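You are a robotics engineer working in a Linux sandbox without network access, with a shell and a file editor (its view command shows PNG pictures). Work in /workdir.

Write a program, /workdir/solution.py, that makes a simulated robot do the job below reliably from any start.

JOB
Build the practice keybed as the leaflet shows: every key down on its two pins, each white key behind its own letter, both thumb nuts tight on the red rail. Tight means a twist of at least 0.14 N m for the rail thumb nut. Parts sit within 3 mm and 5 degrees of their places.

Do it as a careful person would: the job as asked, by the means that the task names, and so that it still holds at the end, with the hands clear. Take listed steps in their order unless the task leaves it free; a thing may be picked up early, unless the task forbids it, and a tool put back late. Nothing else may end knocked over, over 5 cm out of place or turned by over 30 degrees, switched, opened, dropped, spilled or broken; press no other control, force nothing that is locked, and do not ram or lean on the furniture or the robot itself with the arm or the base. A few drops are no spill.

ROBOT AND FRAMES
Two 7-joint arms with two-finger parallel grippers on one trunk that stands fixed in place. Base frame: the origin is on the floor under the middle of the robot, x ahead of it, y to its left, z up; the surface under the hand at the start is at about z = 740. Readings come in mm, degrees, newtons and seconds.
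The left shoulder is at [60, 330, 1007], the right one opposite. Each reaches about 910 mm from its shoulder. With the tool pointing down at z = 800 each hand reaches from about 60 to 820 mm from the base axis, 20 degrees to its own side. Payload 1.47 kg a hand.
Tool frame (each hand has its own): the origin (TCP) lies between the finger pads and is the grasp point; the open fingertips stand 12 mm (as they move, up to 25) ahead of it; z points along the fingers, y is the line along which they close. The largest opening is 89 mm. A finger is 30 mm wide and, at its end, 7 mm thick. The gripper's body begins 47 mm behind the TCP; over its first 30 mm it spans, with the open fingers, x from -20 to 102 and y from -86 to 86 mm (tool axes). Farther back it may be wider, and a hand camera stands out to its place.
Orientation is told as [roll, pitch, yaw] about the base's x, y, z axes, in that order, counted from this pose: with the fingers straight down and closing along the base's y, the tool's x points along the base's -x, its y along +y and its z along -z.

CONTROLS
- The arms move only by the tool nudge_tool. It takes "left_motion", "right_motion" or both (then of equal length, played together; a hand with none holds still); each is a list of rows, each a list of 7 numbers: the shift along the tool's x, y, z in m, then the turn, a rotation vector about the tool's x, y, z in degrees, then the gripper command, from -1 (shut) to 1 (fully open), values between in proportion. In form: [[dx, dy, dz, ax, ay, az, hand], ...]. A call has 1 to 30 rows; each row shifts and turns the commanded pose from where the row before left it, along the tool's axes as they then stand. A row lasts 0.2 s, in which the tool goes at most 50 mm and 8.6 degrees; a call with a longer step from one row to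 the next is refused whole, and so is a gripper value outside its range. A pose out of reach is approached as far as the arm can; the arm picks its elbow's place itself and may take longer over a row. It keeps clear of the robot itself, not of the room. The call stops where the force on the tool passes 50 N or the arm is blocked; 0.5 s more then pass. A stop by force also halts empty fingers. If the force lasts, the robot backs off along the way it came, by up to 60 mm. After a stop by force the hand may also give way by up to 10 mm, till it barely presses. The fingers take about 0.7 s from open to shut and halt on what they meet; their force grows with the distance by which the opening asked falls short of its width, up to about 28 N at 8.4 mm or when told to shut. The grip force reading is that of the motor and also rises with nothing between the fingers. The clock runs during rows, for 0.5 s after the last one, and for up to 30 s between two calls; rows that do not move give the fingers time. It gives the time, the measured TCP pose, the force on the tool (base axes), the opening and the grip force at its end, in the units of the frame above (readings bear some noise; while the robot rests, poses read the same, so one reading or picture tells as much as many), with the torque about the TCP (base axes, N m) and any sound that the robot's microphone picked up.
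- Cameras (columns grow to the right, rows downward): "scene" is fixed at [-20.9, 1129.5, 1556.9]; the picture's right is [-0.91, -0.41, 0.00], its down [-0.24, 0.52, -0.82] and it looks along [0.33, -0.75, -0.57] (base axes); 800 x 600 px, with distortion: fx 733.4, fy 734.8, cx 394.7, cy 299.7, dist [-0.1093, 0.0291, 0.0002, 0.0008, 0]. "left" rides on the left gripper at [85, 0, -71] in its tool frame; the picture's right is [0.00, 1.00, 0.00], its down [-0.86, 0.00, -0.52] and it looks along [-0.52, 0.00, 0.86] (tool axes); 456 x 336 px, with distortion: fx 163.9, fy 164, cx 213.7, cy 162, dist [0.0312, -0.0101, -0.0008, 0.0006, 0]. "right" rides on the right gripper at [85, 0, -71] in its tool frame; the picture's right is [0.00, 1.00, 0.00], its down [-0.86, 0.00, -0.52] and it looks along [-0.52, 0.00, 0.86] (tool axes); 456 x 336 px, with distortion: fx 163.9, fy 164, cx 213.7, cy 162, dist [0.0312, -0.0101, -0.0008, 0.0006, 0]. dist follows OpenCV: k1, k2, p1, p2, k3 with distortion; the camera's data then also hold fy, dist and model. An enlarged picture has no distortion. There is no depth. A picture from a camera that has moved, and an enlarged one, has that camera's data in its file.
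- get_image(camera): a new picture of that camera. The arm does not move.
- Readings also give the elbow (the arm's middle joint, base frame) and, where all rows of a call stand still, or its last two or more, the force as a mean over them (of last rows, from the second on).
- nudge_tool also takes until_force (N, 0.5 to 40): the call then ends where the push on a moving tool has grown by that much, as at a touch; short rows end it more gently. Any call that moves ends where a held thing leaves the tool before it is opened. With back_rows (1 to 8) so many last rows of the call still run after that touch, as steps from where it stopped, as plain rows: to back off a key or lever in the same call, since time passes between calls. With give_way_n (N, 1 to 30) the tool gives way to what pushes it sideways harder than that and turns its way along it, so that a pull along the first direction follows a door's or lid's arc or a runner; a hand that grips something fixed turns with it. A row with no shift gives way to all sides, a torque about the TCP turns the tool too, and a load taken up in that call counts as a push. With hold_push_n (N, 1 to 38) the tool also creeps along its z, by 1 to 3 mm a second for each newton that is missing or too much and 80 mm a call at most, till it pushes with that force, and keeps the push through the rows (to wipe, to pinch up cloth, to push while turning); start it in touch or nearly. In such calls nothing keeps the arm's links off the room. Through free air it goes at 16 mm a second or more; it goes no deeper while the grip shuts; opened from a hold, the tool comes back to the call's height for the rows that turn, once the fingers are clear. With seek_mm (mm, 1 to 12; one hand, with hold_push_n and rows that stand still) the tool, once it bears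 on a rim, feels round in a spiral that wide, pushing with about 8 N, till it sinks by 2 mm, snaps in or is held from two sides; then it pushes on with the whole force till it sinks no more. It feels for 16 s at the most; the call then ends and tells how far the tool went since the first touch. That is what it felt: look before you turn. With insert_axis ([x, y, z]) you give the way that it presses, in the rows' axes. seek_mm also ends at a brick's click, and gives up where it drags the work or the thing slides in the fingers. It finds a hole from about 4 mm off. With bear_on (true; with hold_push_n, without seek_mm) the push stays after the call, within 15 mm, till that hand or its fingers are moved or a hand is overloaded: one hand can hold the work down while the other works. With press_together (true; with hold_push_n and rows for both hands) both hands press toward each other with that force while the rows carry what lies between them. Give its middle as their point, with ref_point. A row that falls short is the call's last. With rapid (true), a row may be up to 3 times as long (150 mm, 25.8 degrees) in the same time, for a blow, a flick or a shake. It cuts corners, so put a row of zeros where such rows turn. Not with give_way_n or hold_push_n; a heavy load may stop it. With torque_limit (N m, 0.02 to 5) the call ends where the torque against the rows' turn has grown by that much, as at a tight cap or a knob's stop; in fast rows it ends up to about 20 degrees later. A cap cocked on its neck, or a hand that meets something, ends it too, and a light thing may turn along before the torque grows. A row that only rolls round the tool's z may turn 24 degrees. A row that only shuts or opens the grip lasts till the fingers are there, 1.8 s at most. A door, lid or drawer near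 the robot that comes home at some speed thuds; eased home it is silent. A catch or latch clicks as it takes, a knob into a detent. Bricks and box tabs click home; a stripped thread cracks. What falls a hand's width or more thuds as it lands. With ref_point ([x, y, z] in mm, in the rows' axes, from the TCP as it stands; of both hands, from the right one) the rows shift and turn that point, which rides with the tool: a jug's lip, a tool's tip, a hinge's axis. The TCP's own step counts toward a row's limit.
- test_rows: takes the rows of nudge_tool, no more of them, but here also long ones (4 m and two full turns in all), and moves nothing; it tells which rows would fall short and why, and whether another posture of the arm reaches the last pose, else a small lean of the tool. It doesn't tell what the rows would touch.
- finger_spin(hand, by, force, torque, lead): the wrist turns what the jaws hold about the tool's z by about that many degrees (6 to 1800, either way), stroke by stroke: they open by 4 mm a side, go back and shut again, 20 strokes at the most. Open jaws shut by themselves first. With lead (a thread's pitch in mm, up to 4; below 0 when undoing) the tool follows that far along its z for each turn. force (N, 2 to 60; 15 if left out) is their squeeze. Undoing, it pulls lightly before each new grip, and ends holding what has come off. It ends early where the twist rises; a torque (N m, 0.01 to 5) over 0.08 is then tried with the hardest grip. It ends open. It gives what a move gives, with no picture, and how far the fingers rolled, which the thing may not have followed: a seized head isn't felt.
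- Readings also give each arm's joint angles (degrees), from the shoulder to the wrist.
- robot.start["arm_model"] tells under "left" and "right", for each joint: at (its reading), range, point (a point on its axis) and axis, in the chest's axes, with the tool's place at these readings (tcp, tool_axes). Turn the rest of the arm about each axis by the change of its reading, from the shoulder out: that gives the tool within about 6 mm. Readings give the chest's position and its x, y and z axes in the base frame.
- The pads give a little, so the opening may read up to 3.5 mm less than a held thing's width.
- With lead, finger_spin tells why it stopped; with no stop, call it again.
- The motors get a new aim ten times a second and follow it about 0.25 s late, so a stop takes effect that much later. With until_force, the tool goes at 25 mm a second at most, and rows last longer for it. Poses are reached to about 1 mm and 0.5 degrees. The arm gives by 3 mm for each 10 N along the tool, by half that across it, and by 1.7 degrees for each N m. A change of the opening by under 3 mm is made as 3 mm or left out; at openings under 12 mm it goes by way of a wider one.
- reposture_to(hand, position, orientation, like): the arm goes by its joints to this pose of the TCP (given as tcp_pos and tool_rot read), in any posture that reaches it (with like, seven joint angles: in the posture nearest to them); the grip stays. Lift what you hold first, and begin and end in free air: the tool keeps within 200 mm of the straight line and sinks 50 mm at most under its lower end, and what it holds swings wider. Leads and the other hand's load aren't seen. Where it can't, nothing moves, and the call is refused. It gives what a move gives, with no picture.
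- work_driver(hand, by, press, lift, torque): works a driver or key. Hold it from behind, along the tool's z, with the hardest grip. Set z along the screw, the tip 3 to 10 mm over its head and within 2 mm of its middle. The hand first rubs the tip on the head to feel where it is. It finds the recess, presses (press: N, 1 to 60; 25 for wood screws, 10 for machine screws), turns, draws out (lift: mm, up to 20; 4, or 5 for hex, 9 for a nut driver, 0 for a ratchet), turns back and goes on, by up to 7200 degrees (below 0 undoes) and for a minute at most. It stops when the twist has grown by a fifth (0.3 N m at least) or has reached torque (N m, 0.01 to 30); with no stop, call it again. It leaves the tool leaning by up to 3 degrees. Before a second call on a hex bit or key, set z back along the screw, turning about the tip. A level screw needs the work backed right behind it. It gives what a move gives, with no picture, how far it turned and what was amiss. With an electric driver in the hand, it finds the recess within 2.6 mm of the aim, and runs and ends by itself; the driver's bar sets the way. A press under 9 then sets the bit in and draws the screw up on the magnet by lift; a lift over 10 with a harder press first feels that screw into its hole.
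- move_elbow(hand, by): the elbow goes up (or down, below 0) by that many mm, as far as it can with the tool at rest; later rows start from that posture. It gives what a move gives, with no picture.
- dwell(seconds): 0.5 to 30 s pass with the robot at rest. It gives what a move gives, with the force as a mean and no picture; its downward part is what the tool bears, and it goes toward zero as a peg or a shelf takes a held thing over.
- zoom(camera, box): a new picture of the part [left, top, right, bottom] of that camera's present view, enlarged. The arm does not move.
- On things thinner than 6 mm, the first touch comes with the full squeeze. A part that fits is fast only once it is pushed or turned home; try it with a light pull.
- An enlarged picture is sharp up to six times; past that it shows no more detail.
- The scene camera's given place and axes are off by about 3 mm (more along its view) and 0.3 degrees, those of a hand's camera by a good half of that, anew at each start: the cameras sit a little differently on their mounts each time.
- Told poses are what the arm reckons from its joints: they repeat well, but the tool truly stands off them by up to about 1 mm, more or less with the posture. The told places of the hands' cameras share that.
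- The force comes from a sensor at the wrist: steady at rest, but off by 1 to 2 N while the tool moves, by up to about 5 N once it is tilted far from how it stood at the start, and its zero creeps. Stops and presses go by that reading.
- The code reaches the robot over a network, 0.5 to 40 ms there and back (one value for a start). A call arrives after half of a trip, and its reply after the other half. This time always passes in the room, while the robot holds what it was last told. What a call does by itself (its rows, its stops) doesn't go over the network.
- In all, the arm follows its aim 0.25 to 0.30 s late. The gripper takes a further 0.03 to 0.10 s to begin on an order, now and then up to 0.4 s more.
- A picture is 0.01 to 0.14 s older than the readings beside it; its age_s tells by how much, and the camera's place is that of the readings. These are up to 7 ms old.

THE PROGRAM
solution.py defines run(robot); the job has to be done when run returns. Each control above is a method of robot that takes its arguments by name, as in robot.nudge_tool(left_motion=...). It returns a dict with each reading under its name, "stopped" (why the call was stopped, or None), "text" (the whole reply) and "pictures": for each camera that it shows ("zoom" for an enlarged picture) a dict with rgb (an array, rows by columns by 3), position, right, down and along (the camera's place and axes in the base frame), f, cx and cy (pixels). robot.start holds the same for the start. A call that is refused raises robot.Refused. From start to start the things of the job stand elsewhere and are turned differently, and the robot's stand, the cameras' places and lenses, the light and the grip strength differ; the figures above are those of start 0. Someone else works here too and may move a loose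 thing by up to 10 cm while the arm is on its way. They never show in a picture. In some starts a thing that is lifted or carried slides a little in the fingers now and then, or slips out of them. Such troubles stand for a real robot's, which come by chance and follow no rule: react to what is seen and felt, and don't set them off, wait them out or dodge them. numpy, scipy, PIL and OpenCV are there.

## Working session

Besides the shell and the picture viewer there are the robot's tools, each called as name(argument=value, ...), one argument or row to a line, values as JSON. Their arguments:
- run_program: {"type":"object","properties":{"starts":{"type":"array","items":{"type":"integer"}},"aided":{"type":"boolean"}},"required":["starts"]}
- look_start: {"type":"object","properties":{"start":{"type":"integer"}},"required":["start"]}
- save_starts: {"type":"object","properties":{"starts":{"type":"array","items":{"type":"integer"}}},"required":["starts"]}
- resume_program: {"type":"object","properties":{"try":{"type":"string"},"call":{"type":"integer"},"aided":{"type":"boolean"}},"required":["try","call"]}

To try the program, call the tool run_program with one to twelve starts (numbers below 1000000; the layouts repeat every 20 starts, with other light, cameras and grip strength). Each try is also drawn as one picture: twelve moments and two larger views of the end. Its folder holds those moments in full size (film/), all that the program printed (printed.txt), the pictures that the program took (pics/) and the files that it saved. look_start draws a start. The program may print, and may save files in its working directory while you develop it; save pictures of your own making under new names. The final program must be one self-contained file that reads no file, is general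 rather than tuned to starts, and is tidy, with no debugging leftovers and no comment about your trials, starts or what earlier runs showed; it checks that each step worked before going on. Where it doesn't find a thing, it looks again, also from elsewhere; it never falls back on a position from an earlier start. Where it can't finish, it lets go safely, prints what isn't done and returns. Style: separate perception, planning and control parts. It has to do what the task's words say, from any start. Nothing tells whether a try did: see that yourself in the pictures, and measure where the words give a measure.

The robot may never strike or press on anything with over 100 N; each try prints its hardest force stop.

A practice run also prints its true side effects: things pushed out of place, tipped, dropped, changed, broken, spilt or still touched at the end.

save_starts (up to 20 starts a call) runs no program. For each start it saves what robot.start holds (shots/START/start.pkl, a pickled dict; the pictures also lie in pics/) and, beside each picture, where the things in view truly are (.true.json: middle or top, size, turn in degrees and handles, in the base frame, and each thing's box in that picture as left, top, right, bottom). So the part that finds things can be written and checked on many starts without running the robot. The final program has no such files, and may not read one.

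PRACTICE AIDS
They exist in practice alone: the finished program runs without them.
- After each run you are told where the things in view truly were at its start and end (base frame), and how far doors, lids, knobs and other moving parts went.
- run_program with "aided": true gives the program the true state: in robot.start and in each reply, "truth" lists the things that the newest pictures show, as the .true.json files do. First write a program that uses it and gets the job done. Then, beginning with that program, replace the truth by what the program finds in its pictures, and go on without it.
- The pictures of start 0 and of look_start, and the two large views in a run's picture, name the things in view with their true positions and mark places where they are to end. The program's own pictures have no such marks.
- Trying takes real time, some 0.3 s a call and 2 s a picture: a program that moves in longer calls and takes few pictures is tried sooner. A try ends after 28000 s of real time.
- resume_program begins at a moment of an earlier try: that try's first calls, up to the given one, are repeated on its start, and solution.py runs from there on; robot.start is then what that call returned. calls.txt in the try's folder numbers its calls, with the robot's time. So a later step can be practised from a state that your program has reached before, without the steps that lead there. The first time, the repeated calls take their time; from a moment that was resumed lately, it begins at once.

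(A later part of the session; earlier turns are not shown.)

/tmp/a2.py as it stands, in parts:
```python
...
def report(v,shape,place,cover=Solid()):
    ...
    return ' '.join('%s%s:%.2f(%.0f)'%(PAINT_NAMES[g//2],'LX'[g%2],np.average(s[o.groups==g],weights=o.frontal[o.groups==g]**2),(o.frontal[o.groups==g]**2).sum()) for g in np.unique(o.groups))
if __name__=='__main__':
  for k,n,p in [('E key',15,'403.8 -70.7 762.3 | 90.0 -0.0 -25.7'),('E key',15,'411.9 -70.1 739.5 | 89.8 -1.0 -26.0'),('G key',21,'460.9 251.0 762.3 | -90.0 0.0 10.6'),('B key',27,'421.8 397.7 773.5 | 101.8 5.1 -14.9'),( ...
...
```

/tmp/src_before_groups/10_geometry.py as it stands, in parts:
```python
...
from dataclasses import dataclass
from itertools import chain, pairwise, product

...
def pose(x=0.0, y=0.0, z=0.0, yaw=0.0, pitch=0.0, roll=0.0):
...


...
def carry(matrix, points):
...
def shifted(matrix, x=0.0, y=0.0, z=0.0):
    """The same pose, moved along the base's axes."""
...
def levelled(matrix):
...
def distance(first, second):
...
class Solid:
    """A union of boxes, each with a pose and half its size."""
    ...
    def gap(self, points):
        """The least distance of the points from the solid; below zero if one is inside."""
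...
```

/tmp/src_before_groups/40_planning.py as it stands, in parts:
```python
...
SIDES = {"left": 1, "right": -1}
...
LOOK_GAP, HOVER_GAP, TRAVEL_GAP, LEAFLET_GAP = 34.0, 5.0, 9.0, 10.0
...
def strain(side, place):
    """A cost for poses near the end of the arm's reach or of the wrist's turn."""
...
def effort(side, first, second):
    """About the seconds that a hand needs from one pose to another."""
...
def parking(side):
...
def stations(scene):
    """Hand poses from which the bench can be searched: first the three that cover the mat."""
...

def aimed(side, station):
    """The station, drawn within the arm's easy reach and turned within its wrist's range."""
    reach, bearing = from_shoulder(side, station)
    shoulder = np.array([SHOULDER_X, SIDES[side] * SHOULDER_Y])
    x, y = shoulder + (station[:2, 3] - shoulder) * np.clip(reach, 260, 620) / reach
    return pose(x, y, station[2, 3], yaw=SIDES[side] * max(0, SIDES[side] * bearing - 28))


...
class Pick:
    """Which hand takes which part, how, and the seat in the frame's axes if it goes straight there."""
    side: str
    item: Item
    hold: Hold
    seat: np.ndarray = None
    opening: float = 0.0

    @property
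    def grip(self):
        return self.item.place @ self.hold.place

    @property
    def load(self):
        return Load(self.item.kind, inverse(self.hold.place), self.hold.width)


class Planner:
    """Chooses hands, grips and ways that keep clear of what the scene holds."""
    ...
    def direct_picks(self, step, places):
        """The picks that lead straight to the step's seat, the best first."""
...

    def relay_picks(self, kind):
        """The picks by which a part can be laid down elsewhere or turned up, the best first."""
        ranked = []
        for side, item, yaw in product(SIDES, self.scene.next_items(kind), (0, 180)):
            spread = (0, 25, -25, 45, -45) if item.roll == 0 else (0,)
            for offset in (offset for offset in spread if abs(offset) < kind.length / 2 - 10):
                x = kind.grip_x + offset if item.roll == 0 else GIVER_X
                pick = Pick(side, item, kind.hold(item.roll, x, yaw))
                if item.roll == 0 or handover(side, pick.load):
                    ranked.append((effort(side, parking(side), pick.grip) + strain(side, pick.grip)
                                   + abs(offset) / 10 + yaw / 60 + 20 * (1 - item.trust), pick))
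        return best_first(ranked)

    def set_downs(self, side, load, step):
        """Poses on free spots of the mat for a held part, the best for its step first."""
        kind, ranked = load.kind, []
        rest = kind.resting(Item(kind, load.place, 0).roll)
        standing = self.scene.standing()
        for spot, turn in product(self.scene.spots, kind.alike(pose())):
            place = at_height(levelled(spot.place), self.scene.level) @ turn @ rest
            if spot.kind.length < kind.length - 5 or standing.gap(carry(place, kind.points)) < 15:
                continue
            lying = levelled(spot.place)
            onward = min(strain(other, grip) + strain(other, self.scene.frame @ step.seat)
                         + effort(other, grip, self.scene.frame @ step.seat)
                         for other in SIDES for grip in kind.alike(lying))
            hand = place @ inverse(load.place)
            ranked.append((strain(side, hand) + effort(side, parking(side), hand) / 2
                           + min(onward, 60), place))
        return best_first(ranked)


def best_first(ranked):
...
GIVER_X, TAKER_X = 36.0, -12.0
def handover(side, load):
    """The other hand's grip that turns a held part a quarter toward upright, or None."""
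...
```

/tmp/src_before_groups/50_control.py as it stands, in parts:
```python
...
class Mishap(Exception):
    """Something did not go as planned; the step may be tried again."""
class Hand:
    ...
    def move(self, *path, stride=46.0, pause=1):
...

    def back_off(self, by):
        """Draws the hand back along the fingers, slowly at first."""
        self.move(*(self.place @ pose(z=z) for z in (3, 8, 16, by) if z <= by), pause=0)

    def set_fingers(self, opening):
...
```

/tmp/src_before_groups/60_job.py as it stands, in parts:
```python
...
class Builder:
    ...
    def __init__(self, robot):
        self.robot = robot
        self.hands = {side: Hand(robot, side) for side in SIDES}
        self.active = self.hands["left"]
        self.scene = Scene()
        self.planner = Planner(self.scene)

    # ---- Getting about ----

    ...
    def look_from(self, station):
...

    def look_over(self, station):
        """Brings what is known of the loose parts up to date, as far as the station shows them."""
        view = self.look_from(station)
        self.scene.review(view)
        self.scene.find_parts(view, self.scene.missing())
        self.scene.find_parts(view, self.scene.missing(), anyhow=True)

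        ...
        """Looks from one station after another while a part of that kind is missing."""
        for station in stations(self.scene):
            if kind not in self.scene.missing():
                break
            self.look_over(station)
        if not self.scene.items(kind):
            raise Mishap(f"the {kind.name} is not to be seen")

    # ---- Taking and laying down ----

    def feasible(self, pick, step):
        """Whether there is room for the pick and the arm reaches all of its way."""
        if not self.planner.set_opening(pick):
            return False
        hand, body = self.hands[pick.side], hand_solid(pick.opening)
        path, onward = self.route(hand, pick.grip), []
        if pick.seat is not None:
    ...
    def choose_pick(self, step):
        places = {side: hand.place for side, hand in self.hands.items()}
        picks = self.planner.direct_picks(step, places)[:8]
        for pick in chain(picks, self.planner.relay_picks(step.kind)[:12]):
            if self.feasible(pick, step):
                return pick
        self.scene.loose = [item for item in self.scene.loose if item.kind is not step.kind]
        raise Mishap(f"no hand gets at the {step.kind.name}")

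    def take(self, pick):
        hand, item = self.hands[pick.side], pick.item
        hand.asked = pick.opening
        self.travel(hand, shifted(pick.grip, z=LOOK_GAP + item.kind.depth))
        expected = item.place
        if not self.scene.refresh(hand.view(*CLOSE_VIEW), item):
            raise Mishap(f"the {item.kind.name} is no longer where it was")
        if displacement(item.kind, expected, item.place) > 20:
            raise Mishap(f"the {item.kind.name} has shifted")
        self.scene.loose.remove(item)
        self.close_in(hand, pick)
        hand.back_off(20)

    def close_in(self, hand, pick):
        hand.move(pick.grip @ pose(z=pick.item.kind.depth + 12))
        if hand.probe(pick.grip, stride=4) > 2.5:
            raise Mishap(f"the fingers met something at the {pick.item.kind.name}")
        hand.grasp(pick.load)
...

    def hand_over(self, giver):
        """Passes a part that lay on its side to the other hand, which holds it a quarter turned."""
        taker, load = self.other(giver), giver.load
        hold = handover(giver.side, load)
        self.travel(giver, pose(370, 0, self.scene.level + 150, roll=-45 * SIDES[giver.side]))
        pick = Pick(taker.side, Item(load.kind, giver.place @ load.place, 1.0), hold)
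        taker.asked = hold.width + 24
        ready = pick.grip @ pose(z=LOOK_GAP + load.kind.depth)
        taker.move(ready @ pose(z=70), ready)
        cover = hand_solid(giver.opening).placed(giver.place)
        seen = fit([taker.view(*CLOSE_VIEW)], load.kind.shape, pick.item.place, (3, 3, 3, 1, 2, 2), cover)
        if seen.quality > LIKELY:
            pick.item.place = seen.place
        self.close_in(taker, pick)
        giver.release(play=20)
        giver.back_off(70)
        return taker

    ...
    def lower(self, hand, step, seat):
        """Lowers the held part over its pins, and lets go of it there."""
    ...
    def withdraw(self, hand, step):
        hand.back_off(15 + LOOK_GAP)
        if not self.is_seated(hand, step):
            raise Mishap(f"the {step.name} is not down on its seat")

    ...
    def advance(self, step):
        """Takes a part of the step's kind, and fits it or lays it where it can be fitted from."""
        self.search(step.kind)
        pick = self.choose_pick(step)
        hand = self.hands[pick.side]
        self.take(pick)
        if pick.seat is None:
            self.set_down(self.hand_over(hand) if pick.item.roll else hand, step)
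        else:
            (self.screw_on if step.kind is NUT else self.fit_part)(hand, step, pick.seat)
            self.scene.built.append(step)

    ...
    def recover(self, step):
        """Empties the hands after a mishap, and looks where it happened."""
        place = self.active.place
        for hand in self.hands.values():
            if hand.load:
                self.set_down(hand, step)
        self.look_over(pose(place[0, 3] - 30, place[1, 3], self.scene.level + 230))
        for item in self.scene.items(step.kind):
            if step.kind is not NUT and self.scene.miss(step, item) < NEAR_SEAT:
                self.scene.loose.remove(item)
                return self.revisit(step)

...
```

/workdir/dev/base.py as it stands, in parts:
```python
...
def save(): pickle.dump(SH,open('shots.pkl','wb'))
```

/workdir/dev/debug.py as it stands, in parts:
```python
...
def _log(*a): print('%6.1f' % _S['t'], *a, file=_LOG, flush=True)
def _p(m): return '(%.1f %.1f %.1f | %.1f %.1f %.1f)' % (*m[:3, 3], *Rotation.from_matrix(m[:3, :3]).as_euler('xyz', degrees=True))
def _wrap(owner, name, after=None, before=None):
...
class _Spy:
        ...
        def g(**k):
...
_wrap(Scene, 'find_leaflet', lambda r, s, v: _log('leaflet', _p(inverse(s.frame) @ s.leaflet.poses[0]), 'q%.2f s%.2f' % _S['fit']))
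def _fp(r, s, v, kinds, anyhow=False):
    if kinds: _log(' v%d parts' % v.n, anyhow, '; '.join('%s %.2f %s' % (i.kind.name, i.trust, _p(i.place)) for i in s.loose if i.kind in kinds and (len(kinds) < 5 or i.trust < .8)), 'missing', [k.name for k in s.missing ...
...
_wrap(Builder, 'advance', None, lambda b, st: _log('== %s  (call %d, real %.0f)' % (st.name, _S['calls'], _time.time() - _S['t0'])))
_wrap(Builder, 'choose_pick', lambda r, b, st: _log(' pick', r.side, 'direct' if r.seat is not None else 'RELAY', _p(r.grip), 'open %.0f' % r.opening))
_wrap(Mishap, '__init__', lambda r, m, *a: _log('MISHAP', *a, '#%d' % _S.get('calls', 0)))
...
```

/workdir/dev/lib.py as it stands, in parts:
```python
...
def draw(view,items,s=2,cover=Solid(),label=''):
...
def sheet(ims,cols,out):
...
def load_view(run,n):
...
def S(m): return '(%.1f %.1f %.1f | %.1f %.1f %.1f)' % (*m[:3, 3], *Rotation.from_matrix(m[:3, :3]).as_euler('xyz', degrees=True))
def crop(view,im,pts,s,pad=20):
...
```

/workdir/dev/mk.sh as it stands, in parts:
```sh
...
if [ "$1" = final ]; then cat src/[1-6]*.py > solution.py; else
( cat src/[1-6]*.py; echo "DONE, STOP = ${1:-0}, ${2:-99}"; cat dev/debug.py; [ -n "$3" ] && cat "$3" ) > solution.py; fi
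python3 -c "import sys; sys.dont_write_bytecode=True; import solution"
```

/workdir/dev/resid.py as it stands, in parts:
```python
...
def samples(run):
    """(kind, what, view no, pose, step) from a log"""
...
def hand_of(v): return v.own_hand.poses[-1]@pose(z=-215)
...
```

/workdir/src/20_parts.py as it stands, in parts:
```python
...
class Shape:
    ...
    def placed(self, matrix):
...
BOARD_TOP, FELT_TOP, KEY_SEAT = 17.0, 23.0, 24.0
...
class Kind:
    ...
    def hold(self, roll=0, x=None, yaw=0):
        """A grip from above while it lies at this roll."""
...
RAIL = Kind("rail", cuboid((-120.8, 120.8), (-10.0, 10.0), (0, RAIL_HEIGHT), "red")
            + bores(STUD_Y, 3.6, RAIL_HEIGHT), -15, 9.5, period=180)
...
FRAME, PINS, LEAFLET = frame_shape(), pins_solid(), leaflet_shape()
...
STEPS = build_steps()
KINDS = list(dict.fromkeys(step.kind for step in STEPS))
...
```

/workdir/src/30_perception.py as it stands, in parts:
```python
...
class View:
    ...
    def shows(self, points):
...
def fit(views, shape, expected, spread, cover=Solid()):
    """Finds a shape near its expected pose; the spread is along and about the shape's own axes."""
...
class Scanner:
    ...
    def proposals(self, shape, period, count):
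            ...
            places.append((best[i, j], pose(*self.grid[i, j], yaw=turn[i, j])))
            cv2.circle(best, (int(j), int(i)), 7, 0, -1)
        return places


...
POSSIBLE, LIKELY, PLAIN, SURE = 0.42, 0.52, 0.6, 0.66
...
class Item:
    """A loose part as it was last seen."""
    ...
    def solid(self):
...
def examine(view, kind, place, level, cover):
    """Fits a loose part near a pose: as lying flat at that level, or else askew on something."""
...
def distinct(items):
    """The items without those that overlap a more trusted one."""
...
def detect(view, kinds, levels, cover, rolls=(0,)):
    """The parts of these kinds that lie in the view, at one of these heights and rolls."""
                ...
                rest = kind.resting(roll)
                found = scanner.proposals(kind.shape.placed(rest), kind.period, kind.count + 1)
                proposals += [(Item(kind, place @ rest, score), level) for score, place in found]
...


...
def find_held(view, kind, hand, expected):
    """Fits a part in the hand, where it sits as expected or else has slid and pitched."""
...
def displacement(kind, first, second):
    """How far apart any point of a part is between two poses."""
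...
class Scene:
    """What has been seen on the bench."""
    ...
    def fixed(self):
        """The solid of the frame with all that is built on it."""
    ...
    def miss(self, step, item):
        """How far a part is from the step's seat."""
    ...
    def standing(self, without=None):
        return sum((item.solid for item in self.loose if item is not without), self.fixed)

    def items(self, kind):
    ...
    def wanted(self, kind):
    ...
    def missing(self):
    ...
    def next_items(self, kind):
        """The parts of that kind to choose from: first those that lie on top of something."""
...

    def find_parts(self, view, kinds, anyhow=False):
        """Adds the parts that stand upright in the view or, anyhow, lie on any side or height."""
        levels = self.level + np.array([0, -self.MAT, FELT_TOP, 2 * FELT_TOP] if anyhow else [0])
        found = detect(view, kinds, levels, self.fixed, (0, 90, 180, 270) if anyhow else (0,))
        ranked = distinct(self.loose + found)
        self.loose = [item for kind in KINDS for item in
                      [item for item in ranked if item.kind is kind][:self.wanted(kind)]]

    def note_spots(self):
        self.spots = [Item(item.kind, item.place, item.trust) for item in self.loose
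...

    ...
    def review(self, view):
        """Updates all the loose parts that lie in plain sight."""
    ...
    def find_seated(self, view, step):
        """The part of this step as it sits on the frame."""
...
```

View /tmp/o.png

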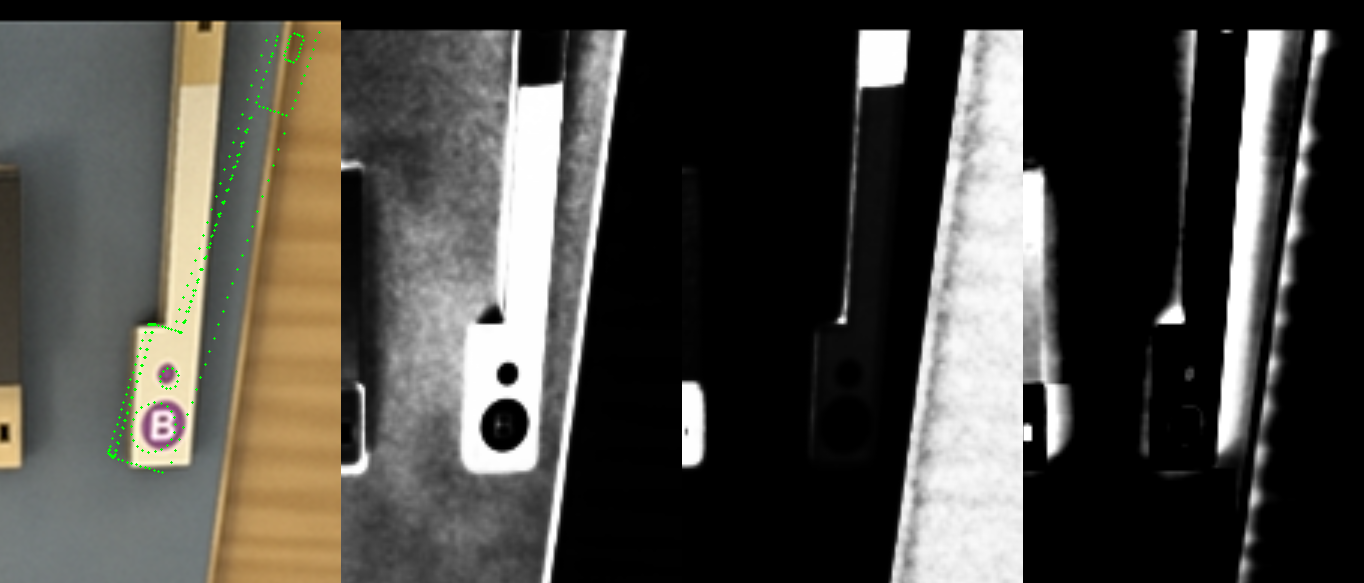

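```bash
cd /workdir && python3 - <<'EOF'
def sub(path, old, new):
    s = open(path).read(); assert s.count(old) == 1, (path, old, s.count(old)); open(path, 'w').write(s.replace(old, new))
p = 'src/30_perception.py'
sub(p, "cv2.circle(best, (int(j), int(i)), 7, 0, -1)", "cv2.circle(best, (int(j), int(i)), 4, 0, -1)")
sub(p, "kind.period, kind.count + 1)", "kind.period, 3 * kind.count)")
sub(p, '''        return sum((item.solid for item in self.loose if item is not without), self.fixed)
''', '''        pins = Solid() if self.frame is None else PINS.placed(self.frame)
        return sum((item.solid for item in self.loose if item is not without), self.fixed + pins)

    def is_borne(self, item):
        """Whether a part at this pose would rest on the bench or on something that stands there."""
        points = carry(item.place, item.kind.points)
        return (-self.MAT - 6 < points[:, 2].min() - self.level < 6
                or self.standing(without=item).gap(points) < 6)
''')
sub(p, '''        levels = self.level + np.array([0, -self.MAT, FELT_TOP, 2 * FELT_TOP] if anyhow else [0])
        found = detect(view, kinds, levels, self.fixed, (0, 90, 180, 270) if anyhow else (0,))
        ranked = distinct(self.loose + found)
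''', '''        levels = self.level + np.array([0, -self.MAT, 20, 40] if anyhow else [0])
        rolls = (0, 30, 90, 180, 270, 330) if anyhow else (0,)
        found = filter(self.is_borne, detect(view, kinds, levels, self.fixed, rolls))
        ranked = distinct([*self.loose, *found])
''')
EOF
cat > /tmp/a1.py <<'EOF'
exec(open('/workdir/dev/lib.py').read())
run='016_start41'; D=pickle.load(open('runs/%s/drops.pkl'%run,'rb')); K={k.name:k for k in KINDS}
out=[]; ims=[]
for d in D[:7]+D[11:12]:
    kind=K[d['kind']]; fr=d['frame']; cover=FRAME.solid.placed(fr)
    sc=Scene(); sc.frame=fr; sc.loose=[Item(K[k],p,t) for k,p,t in d['loose']]
    T=[t for t in d['truth'] if t['name'].startswith(d['kind'].split()[0].lower()+' ')]
    for n in d['views']:
        v=load_view(run,n); t=time.time()
        its=detect(v,[kind],fr[2,3]+np.array([0,-12,20,40]),cover,(0,30,90,180,270,330))
        print(d['kind'],n,'%.1fs'%(time.time()-t),T and T[0]['centre'],flush=True)
        for it in its[:4]:
            c=carry(it.place,[0,0,9]); print('    %.2f'%it.trust,S(it.place),'e%.0f'%np.linalg.norm(c-T[0]['centre']) if T else '',sc.is_borne(it))
EOF
(python3 /tmp/a1.py > /tmp/a1.out &) ; python3 /tmp/t1.py; sleep 240; cat /tmp/a1.out
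```

```text
start0 17.6 MISS [] ['sharp 0.58 e97 t0/0']
start105 21.0 MISS ['cheek block'] ['cheek block 0.56 e24 t11/82', 'thumb nut 0.53 [ 31. 492.]', 'sharp 0.88 e5 t0/0', 'sharp 0.55 e127 t0/0']
start126 20.9 MISS [] ['cheek block 0.88 e4 t4/7', 'thumb nut 0.58 [ 50. 527.]', 'sharp 0.60 e72 t0/0', 'sharp 0.59 e102 t0/0']
start147 23.8 MISS [] []
start168 20.6 MISS [] ['sharp 0.54 e98 t0/0']
start189 21.6 MISS [] []
start21 22.1 MISS [] ['thumb nut 0.53 [260. 653.]', 'sharp 0.59 e71 t0/0']
start210 22.2 MISS [] ['low C key 0.79 e403 t6/0', 'thumb nut 0.88 [  54. -297.]', 'sharp 0.63 e244 t3/0']
start231 21.6 MISS [] ['sharp 0.56 e69 t0/0', 'sharp 0.54 e67 t0/0', 'sharp 0.61 e65 t0/0']
start42 20.3 MISS [] ['sharp 0.53 e72 t0/0', 'sharp 0.56 e68 t0/0']
start63 18.1 MISS [] ['sharp 0.53 e154 t0/0']
start84 19.3 MISS ['b piano key'] []
low C key 8 27.8s [524.0, 155.0, 799.0]
    0.91 (525.6 149.8 792.1 | -29.5 -7.3 10.2) e1 True
    0.56 (411.4 248.8 750.9 | 0.0 0.0 -1.3) e152 True
low C key 9 17.6s [524.0, 155.0, 799.0]
    0.88 (526.3 150.0 791.1 | -29.9 -7.8 10.2) e1 True
D key 11 39.8s [388.0, -217.0, 779.0]
    0.96 (388.2 -216.9 767.6 | 0.3 -0.2 -7.3) e2 True
    0.55 (382.9 -210.7 791.0 | 0.0 -0.0 -0.0) e23 False
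    0.55 (412.9 -99.9 751.7 | -0.7 0.5 -5.1) e121 True
D key 12 43.9s [388.0, -217.0, 779.0]
    0.97 (387.9 -216.6 769.2 | 0.0 0.4 -7.3) e1 True
    0.59 (403.2 -215.2 748.0 | 10.8 -10.6 -6.7) e26 True
    0.54 (413.3 -99.9 752.2 | -0.2 0.9 -4.9) e121 True
E key 14 37.7s [399.0, -79.0, 763.0]
    0.92 (401.6 -70.4 766.0 | 89.5 1.7 -25.4) e3 True
    0.77 (399.4 -72.8 782.1 | -90.0 -0.0 153.2) e20 False
    0.64 (378.8 -63.8 802.2 | -90.0 -0.0 153.7) e47 False
    0.57 (386.6 -213.6 770.2 | 0.2 1.3 -5.3) e136 True
E key 15 35.0s [399.0, -79.0, 763.0]
    0.86 (403.4 -70.6 762.5 | 90.0 0.0 -25.7) e1 True
F key 17 29.0s [529.0, 80.0, 797.0]
    0.95 (529.0 83.1 790.3 | 30.5 -5.4 2.3) e2 True
    0.61 (411.3 248.9 750.6 | -0.3 0.8 -1.1) e209 True
    0.59 (525.8 149.3 791.3 | -25.3 -7.6 10.2) e73 True
    0.58 (498.9 -16.3 801.6 | 170.6 -9.8 8.1) e102 True
F key 18 18.5s [529.0, 80.0, 797.0]
    0.89 (529.6 83.6 789.1 | 32.5 -6.3 2.5) e1 True
    0.81 (575.2 202.2 754.7 | -179.0 -2.4 7.8) e141 True
    0.63 (526.6 149.6 790.0 | -29.4 -8.7 10.2) e74 True
G key 20 23.8s [458.0, 261.0, 762.0]
    0.90 (459.5 250.9 762.8 | -90.3 2.1 10.7) e1 True
    0.83 (451.3 249.5 776.9 | -91.9 5.7 10.9) e17 False
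    0.65 (439.8 247.7 796.2 | -89.8 10.3 11.4) e40 False
    0.52 (410.3 415.5 751.0 | 0.0 -0.0 -2.2) e162 True
G key 21 19.5s [458.0, 261.0, 762.0]
    0.86 (459.7 250.7 763.1 | -90.4 1.8 10.7) e2 True
A key 23 19.2s [494.0, 15.0, 785.0]
    0.99 (494.5 14.0 776.5 | 0.0 0.6 10.0) e1 True
    0.93 (403.4 -70.7 763.8 | 90.2 2.0 -25.6) e135 True
    0.63 (407.2 -66.2 784.9 | 99.3 -2.0 -25.4) e127 False
A key 24 10.7s [494.0, 15.0, 785.0]
    0.99 (495.1 14.5 775.8 | -0.7 0.2 10.1) e1 True
B key 26 17.8s [421.0, 392.0, 761.0]
    0.97 (421.7 383.7 750.3 | -90.0 -0.0 -17.3) e11 True
    0.87 (417.5 382.0 765.5 | -88.9 8.9 -15.8) e5 True
    0.80 (464.3 262.5 749.3 | 81.0 -2.2 13.0) e146 True
    0.66 (450.1 276.5 782.1 | 90.0 0.0 10.6) e130 False
B key 27 22.3s [421.0, 392.0, 761.0]
    0.91 (418.8 382.5 760.5 | -89.9 6.2 -16.4) e1 True
    0.60 (424.1 388.2 743.2 | -177.9 12.8 -22.6) e27 False
    0.59 (410.8 370.5 802.2 | -90.0 0.0 -18.5) e44 False
    0.53 (458.0 266.2 762.1 | 90.0 0.0 9.9) e140 True
rail 42 6.3s []
    0.88 (421.5 77.6 741.5 | -9.0 -1.6 98.6)  True
    0.79 (414.6 64.7 770.9 | 0.0 0.0 98.9)  True
    0.57 (396.9 73.3 799.2 | 82.8 -2.1 98.9)  False
rail 43 5.1s []
    0.93 (414.2 72.1 773.9 | -9.6 9.9 95.6)  True
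    0.71 (407.4 61.9 763.0 | 82.8 7.5 96.1)  True
    0.66 (395.9 81.5 802.3 | 84.0 2.4 97.3)  False
```

```bash
cd /workdir && cat > /tmp/a4.py <<'EOF'
exec(open('/workdir/dev/lib.py').read())
run='016_start41'; D=pickle.load(open('runs/%s/drops.pkl'%run,'rb')); d=D[10]; print(S(d['goal']),d['views'],D[-1]['views'])
ims=[]
v=load_view(run,40); u=np.array([(1046-802)/.85,(810-652)/.85]); r=v.axes.T@np.r_[(u-v.centre)/v.focal,1]; c=v.eye+r*(763-v.eye[2])/r[2]; print(c)
for n in (38,39,40,42,49,48):
    v=load_view(run,n)
    if v.shows(c[None])[0]:
        im=draw(v,[],s=8); ims.append(crop(v,im,c[None],8,pad=24)); print(n,v.eye)
sheet(ims,5,'/tmp/o.png')
EOF
python3 /tmp/a4.py
```

```text
(608.0 -154.7 863.1 | 10.0 0.0 32.0) [39, 40] [47, 48, 49]
[ 564.26 -122.63  763.  ]
38 [ 529.05 -209.35  891.63]
39 [ 496.81 -153.17 1047.93]
40 [ 527.1  -153.73  947.69]
42 [ 338.18   45.82 1050.82]
49 [ 383.15 -202.4  1148.65]
```

View /tmp/o.png

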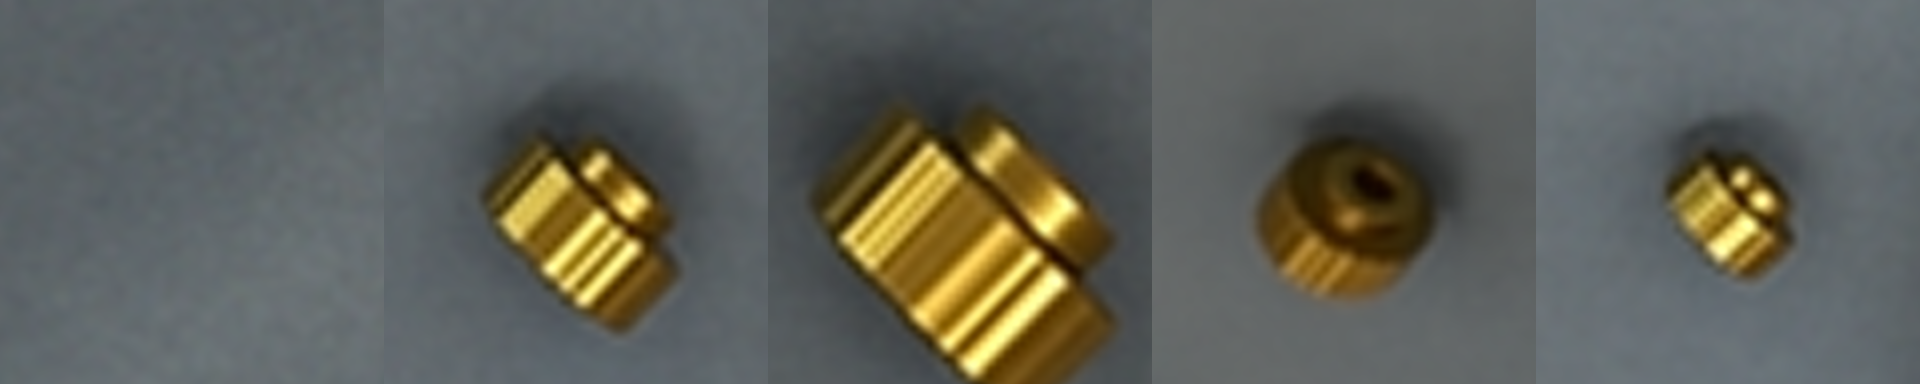

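```bash
cd /workdir && python3 - <<'EOF'
def sub(path, old, new):
    s = open(path).read(); assert s.count(old) == 1, (path, old, s.count(old)); open(path, 'w').write(s.replace(old, new))
p = 'src/30_perception.py'
sub(p, '''        return (-self.MAT - 6 < points[:, 2].min() - self.level < 6
                or self.standing(without=item).gap(points) < 6)
''', '''        lowest, may_be_off_mat = points[:, 2].min() - self.level, self.fixed.gap(points) > 80
        if lowest < 6:
            return lowest > -6 - self.MAT * may_be_off_mat
        return self.standing(without=item).gap(points) < 6
''')
s = open(p).read()
a, b = s.index('    def find_parts('), s.index('    def note_spots(')
s = s[:a] + '''    def admit(self, found):
        ranked = distinct([*self.loose, *found])
        self.loose = [item for kind in KINDS for item in
                      [item for item in ranked if item.kind is kind][:self.wanted(kind)]]

    def find_parts(self, view, kinds):
        """Adds the parts of these kinds that stand upright on the mat."""
        self.admit(filter(self.is_borne, detect(view, kinds, [self.level], self.fixed)))

    def strays(self, view, kind):
        """What may be a fallen part of that kind, on any side and at any height; the likeliest first."""
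        levels = self.level + np.array([0, -self.MAT, 20, 40])
        found = detect(view, [kind], levels, self.fixed, (0, 30, 90, 180, 270, 330))
        found = [item for item in found if item.trust > SURE and self.is_borne(item)]
        return [item for item in distinct(self.loose + found) if item in found]

''' + s[b:]
open(p, 'w').write(s)

p = 'src/40_planning.py'
sub(p, '''def aimed(side''', '''def station_over(place, level, height):
    return pose(place[0, 3] + (160 - height) / 2, place[1, 3], level + height)


def aimed(side''')
sub(p, '''    """Which hand takes which part, how, and the seat in the frame's axes if it goes straight there."""
    side: str
    item: Item
    hold: Hold
    seat: np.ndarray = None
''', '''    """Which hand takes which part, and how."""
    side: str
    item: Item
    hold: Hold
    seat: np.ndarray = None   # in the frame's axes, if the part goes straight there
    onward: Hold = None       # the other hand's grip, if the part is handed over to be turned up
''')
s = open(p).read()
a, b = s.index('    def relay_picks('), s.index('    def set_downs(')
s = s[:a] + '''    def relay_picks(self, kind):
        """The picks by which a part can be laid down elsewhere or turned up, the best first."""
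        ranked = []
        for side, item, yaw, x in product(SIDES, self.scene.next_items(kind), (0, 180),
                                          (kind.grip_x, GIVER_X, 18, -30, 55, -50)):
            if abs(x) < kind.length / 2 - 8:
                pick = Pick(side, item, kind.hold(item.roll, x, yaw))
                if item.roll and x >= GIVER_X:
                    pick.onward = handover(side, pick.load)
                cost = (effort(side, parking(side), pick.grip) + strain(side, pick.grip) + yaw / 60
                        + abs(x) / 10 + 20 * (1 - item.trust) - 40 * (pick.onward is not None))
                ranked.append((cost, pick))
        return best_first(ranked)

''' + s[b:]
open(p, 'w').write(s)

p = 'src/50_control.py'
sub(p, '''    def back_off(self, by):
        """Draws the hand back along the fingers, slowly at first."""
        self.move(*(self.place @ pose(z=z) for z in (3, 8, 16, by) if z <= by), pause=0)
''', '''    def lift(self, by):
        """Goes straight up, slowly at first."""
        self.move(*(shifted(self.place, z=z) for z in (3, 8, 16, by)), pause=0)
''')

p = 'src/60_job.py'
s = open(p).read()
a, b = s.index('    def look_over('), s.index('    # ---- Taking and')
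s = s[:a] + '''    def look_over(self, station, kind):
        """Brings what is known of the loose parts up to date, and looks for a fallen one of that kind."""
        scene, view = self.scene, self.look_from(station)
        scene.review(view)
        scene.find_parts(view, scene.missing())
        for stray in scene.strays(view, kind)[:2] if kind in scene.missing() else ():
            if kind in scene.missing():
                scene.admit(scene.strays(self.look_from(station_over(stray.place, scene.level, 140)), kind))

    def search(self, kind):
        """Looks from one station after another while a part of that kind is missing."""
        for station in stations(self.scene):
            if kind not in self.scene.missing():
                break
            self.look_over(station, kind)
        if not self.scene.items(kind):
            raise Mishap(f"the {kind.name} is not to be seen")

''' + s[b:]
open(p, 'w').write(s)
sub(p, '''        picks = self.planner.direct_picks(step, places)[:8]
        for pick in chain(picks, self.planner.relay_picks(step.kind)[:12]):
''', '''        picks = self.planner.direct_picks(step, places)[:8] + self.planner.relay_picks(step.kind)[:24]
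        picks.sort(key=lambda pick: sum(distance(pick.grip, grip) < 8 for grip in self.failed_grips))
        for pick in picks:
''')
sub(p, '''        self.planner = Planner(self.scene)
''', '''        self.planner = Planner(self.scene)
        self.failed_grips = []
''')
sub(p, '''        self.close_in(hand, pick)
        hand.back_off(20)
''', '''        try:
            self.close_in(hand, pick)
            hand.lift(20)
        except Mishap:
            self.failed_grips.append(pick.grip)
            raise
''')
sub(p, '''                    hand.back_off(20)
''', '''                    hand.lift(20)
''')
sub(p, '''    def hand_over(self, giver):''', '''    def hand_over(self, giver, hold):''')
sub(p, '''        hold = handover(giver.side, load)
''', '')
sub(p, "giver.back_off(70)", "giver.move(giver.place @ pose(z=70), stride=20)")
sub(p, "hand.back_off(15 + LOOK_GAP)", "hand.lift(15 + LOOK_GAP)")
sub(p, "self.hand_over(hand) if pick.item.roll else hand", "self.hand_over(hand, pick.onward) if pick.onward else hand")
sub(p, "self.look_over(pose(place[0, 3] - 30, place[1, 3], self.scene.level + 230))", "self.look_over(station_over(place, self.scene.level, 230), step.kind)")
sub('src/10_geometry.py', "import chain, pairwise", "import pairwise")
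p = 'dev/debug.py'
sub(p, "def _fp(r, s, v, kinds, anyhow=False):", "_wrap(Scene, 'strays', lambda r, s, v, k: _log(' v%d strays' % v.n, '; '.join('%.2f %s' % (i.trust, _p(i.place)) for i in r)))\ndef _fp(r, s, v, kinds, anyhow=False):")
sub(p, "'direct' if r.seat is not None else 'RELAY'", "'direct' if r.seat is not None else 'HANDOVER' if r.onward else 'RELAY'")
EOF
cat dev/resid.py
```

```text
exec(open('/workdir/dev/lib.py').read())
import re
def samples(run):
    """(kind, what, view no, pose, step) from a log"""
    out=[]; step=None; fr=None; built=[]; first=False
    for l in open('/workdir/runs/%s/log.txt'%run):
        m=re.search(r'== (.*?)  \(',l)
        if m: step=[s for s in STEPS if s.name==m[1]][0]
        m=re.search(r'v(\d+) frame True (\(.*?\))',l)
        if m: fr=P(m[2])
        m=re.search(r'v(\d+) item True \S+ (\(.*?\))',l)
        if m: item=P(m[2]); out.append(dict(run=run,what='item',n=int(m[1]),place=item,step=step,frame=fr)); first=True
        m=re.search(r'probe left \S+ (\(.*?\))',l)
        if m:
            if first is True: tcp=P(m[1]); first=1
            else: first=False
        m=re.search(r'v(\d+) held \S+ (\(.*?\))',l)
        if m: out.append(dict(run=run,what='held',n=int(m[1]),place=P(m[2]),step=step,frame=fr,item=item,tcp=tcp,fresh=bool(first)))
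        m=re.search(r'v(\d+) seated',l)
        if m: out.append(dict(run=run,what='seated',n=int(m[1]),place=fr@step.seat,step=step,frame=fr))
    return out
def hand_of(v): return v.own_hand.poses[-1]@pose(z=-215)
def marks_of(view,shape,place,cover=Solid()):
    o=Outline(view,shape,place,cover,2); off,ev=o.borders()
    pix=view.project(o.points); mm=np.linalg.norm(o.points-view.eye,axis=1)/view.focal
    return o,off,ev,mm
```

```bash
cd /workdir && cat > /tmp/q1.py <<'EOF'
exec(open('/workdir/dev/resid.py').read())
for run in sys.argv[1:]:
    sc=Scene(); row={}
    for s in samples(run):
        v=load_view(run,s['n']); st=s['step']; k=st.kind; sc.frame=s['frame']; sc.built=STEPS[:STEPS.index(st)]
        if s['what']=='item':
            it=examine(v,k,s['place'],752,Solid()); txt='i%.2f'%it.trust
        elif s['what']=='held':
            f=find_held(v,k,hand_of(v),s['place']); g=fit([v],sc.assembly,levelled(sc.frame),(2,2,2,.2,.2,.7),k.shape.solid.placed(s['place']))
            txt='h%.2f/%.1f f%.2f/%.1f'%(f.quality,displacement(k,f.place,s['place']),g.quality,distance(g.place,sc.frame))
        else:
            it=sc.find_seated(v,st); txt='s%.2f/%.1f'%(it.trust,sc.miss(st,it))
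        row.setdefault(st.name,[]).append(txt)
    for k,r in row.items(): print(run,k,' '.join(r[-7:]))
EOF
python3 /tmp/q1.py 016_start4 > /tmp/q1a.out & python3 /tmp/q1.py 014_start5; wait; cat /tmp/q1a.out
```

```text
014_start5 low C key i0.49 i0.44 i0.28 i0.99 h0.93/0.1 f0.98/0.4 h0.92/0.1 f0.97/0.4 s0.98/0.9
014_start5 D key i0.88 h0.85/0.1 f0.99/0.8 h0.88/0.1 f0.99/0.0 h0.91/0.1 f0.98/0.1 s0.96/0.6
014_start5 E key i0.98 h0.87/0.1 f0.92/0.7 h0.90/0.1 f0.95/0.2 s0.98/0.8
014_start5 F key i1.00 h0.89/0.2 f0.95/0.4 h0.91/0.1 f0.90/0.4 s0.89/0.4
014_start5 G key i0.98 h0.88/0.1 f0.91/0.5 h0.87/0.0 f0.90/0.3 s0.88/0.4
014_start5 A key i1.01 h0.88/0.2 f0.94/0.3 h0.93/0.2 f0.94/0.1 s0.96/0.4
014_start5 B key i1.01 h0.94/0.2 f0.93/0.4 h0.92/0.1 f0.93/0.1 s0.95/0.8
014_start5 high C key i0.99 h0.92/0.1 f0.87/1.7 h0.92/0.1 f0.88/0.3 s0.93/0.6
014_start5 C sharp i0.99 h0.65/0.2 f0.90/1.5 h0.61/0.1 f0.86/0.3 h0.69/0.1 f0.80/0.2 h0.67/0.1 f0.87/0.4 s0.86/0.6
014_start5 D sharp i1.00 h0.65/0.1 f0.90/0.3 h0.57/0.1 f0.91/0.3 s0.85/0.5
014_start5 F sharp h0.47/0.0 f0.79/0.1 i0.81 i0.82 i0.87 h0.72/0.1 f0.91/0.3 h0.59/0.1 f0.85/0.1 s0.66/1.5
014_start5 G sharp i0.99 h0.61/0.1 f0.88/0.2 h0.57/0.1 f0.87/0.3 s0.74/0.6
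014_start5 A sharp i1.01 h0.54/0.2 f0.90/1.5 h0.51/0.1 f0.85/0.4 h0.51/0.1 f0.85/0.1 s0.80/1.1
014_start5 left cheek block i0.02 i0.93 i0.93 h0.90/0.1 f0.87/0.8 h0.92/0.1 f0.86/0.2 s0.91/0.2
014_start5 right cheek block i0.92 i0.91 h0.89/0.2 f0.86/0.9 h0.89/0.1 f0.85/0.1 h0.90/0.2 f0.83/0.2 h0.90/0.1 f0.86/0.3 s0.94/0.3
014_start5 rail h0.88/0.1 f0.65/0.9 h0.85/0.1 f0.69/0.4 h0.88/0.0 f0.68/0.4 h0.86/0.1 f0.72/0.2 h0.87/0.1 f0.75/0.2 h0.87/0.1 f0.75/0.3 s0.94/0.9
014_start5 left thumb nut i0.99 h0.90/0.1 f0.80/1.2 h0.90/0.1 f0.74/0.3 s0.91/0.5
014_start5 right thumb nut i0.98 h0.79/0.1 f0.73/0.9 h0.85/0.1 f0.67/0.2 s0.99/0.5
016_start4 low C key i0.99 h0.88/0.1 f0.98/1.3 h0.91/0.0 f0.99/0.3 s1.00/0.9
016_start4 D key i0.89 h0.63/0.1 f0.99/0.4 h0.76/0.1 f0.98/0.3 s0.98/0.5
016_start4 E key i0.93 h0.80/0.1 f0.98/0.2 h0.83/0.2 f0.97/0.3 s0.98/0.7
016_start4 F key i0.97 h0.83/0.1 f0.94/0.5 h0.91/0.1 f0.91/0.4 s0.98/0.6
016_start4 G key i0.98 h0.88/0.2 f0.91/0.2 h0.90/0.3 f0.86/0.3 s1.00/0.1
016_start4 A key i0.99 h0.84/0.4 f0.93/0.5 h0.89/0.2 f0.91/0.3 s0.98/0.3
016_start4 B key i0.97 h0.84/0.1 f0.94/0.4 h0.85/0.1 f0.92/0.3 s1.00/0.5
016_start4 high C key i0.95 h0.87/0.2 f0.94/0.2 h0.92/0.1 f0.93/0.1 s0.98/0.6
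016_start4 C sharp i1.00 h0.74/0.3 f0.91/0.5 h0.74/0.1 f0.89/0.3 s0.84/0.5
016_start4 D sharp i1.00 h0.62/0.1 f0.91/0.3 h0.69/0.1 f0.86/0.3 s0.85/0.5
016_start4 F sharp i0.98 h0.55/0.1 f0.92/0.5 h0.67/0.1 f0.86/0.2 s0.85/0.5
016_start4 G sharp i1.00 h0.62/0.1 f0.90/0.2 h0.59/0.1 f0.85/0.6 s0.78/0.6
016_start4 A sharp i1.00 h0.62/0.1 f0.90/0.1 h0.56/0.1 f0.85/0.2 s0.87/0.7
016_start4 left cheek block i0.95 h0.94/0.2 f0.86/1.0 h0.93/0.1 f0.86/0.3 s1.00/0.5
016_start4 right cheek block i0.94 h0.90/0.2 f0.91/0.6 h0.88/0.1 f0.91/0.4 s0.98/1.0
016_start4 rail i0.93 h0.85/0.2 f0.61/2.9 h0.81/0.2 f0.63/0.2 s0.96/1.0
```

```bash
cd /workdir && cat > /tmp/q2.py <<'EOF'
exec(open('/workdir/dev/resid.py').read()); exec(open('/tmp/a2.py').read().split("if __name__")[0].split('\n',1)[1])
ims=[]
for run,ns in (('014_start5',(55,67)),('016_start4',(48,57,12,69))):
    for s in samples(run):
        if s['n'] in ns and s['what']=='held':
            v=load_view(run,s['n']); k=s['step'].kind; print(run,s['n'],report(v,k.shape,s['place']))
            if k is RAIL:
                sc=Scene(); sc.built=STEPS[:15]; print('   frame',report(v,sc.assembly,s['frame'],k.shape.solid.placed(s['place'])))
                im=draw(v,[(sc.assembly,s['frame'],'',k.shape.solid.placed(s['place']))],s=1.6); ims.append(im); continue
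            v.rgb=255*(v.rgb/255)**.7
            im=draw(v,[(k.shape,s['place'],'')],s=3); ims.append(crop(v,im,carry(s['place'],k.points),3,pad=14)[:780])
sheet(ims[:5],5,'/tmp/o1.png'); a=np.array(Image.open('/tmp/o1.png')); h=max(a.shape[0],ims[5].shape[0]); Image.fromarray(np.hstack([np.pad(i,((0,h-i.shape[0]),(0,0),(0,0))) for i in (a,ims[5])])).save('/tmp/o.png')
EOF
python3 /tmp/q2.py
```

```text
014_start5 55 woodL:0.11(4) woodX:0.66(7) blackL:0.46(19) blackX:0.38(16) holeL:0.99(4) holeX:1.00(1)
014_start5 67 woodL:0.79(5) woodX:0.90(7) blackL:0.43(20) blackX:0.30(15) holeL:1.00(4) holeX:1.00(1)
016_start4 12 ivoryL:0.78(36) ivoryX:0.90(20) woodL:0.87(2) woodX:1.00(2) orangeL:0.34(13) orangeX:0.36(14)
016_start4 48 woodL:0.67(4) woodX:0.92(6) blackL:0.49(19) blackX:0.38(15) holeL:1.00(4) holeX:1.00(1)
016_start4 57 woodL:0.84(4) woodX:0.99(6) blackL:0.52(19) blackX:0.34(15) holeL:0.95(4) holeX:1.00(1)
016_start4 69 redL:0.91(33) holeL:0.72(6) holeX:0.58(6)
   frame ivoryL:0.88(75) ivoryX:0.71(36) woodL:0.13(15) woodX:0.35(25) blackL:0.77(49) blackX:0.68(12) brownL:0.80(13) brownX:0.96(2) redL:0.99(2) redX:0.99(3) orangeL:0.99(2) orangeX:0.90(3) yellowL:0.99(2) yellowX:0.60(4) greenL:1.00(3) greenX:1.00(2) tealL:1.00(1) tealX:1.00(3) blueL:1.00(1) blueX:1.00(2) holeL:0.99(0) holeX:1.00(1)
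```

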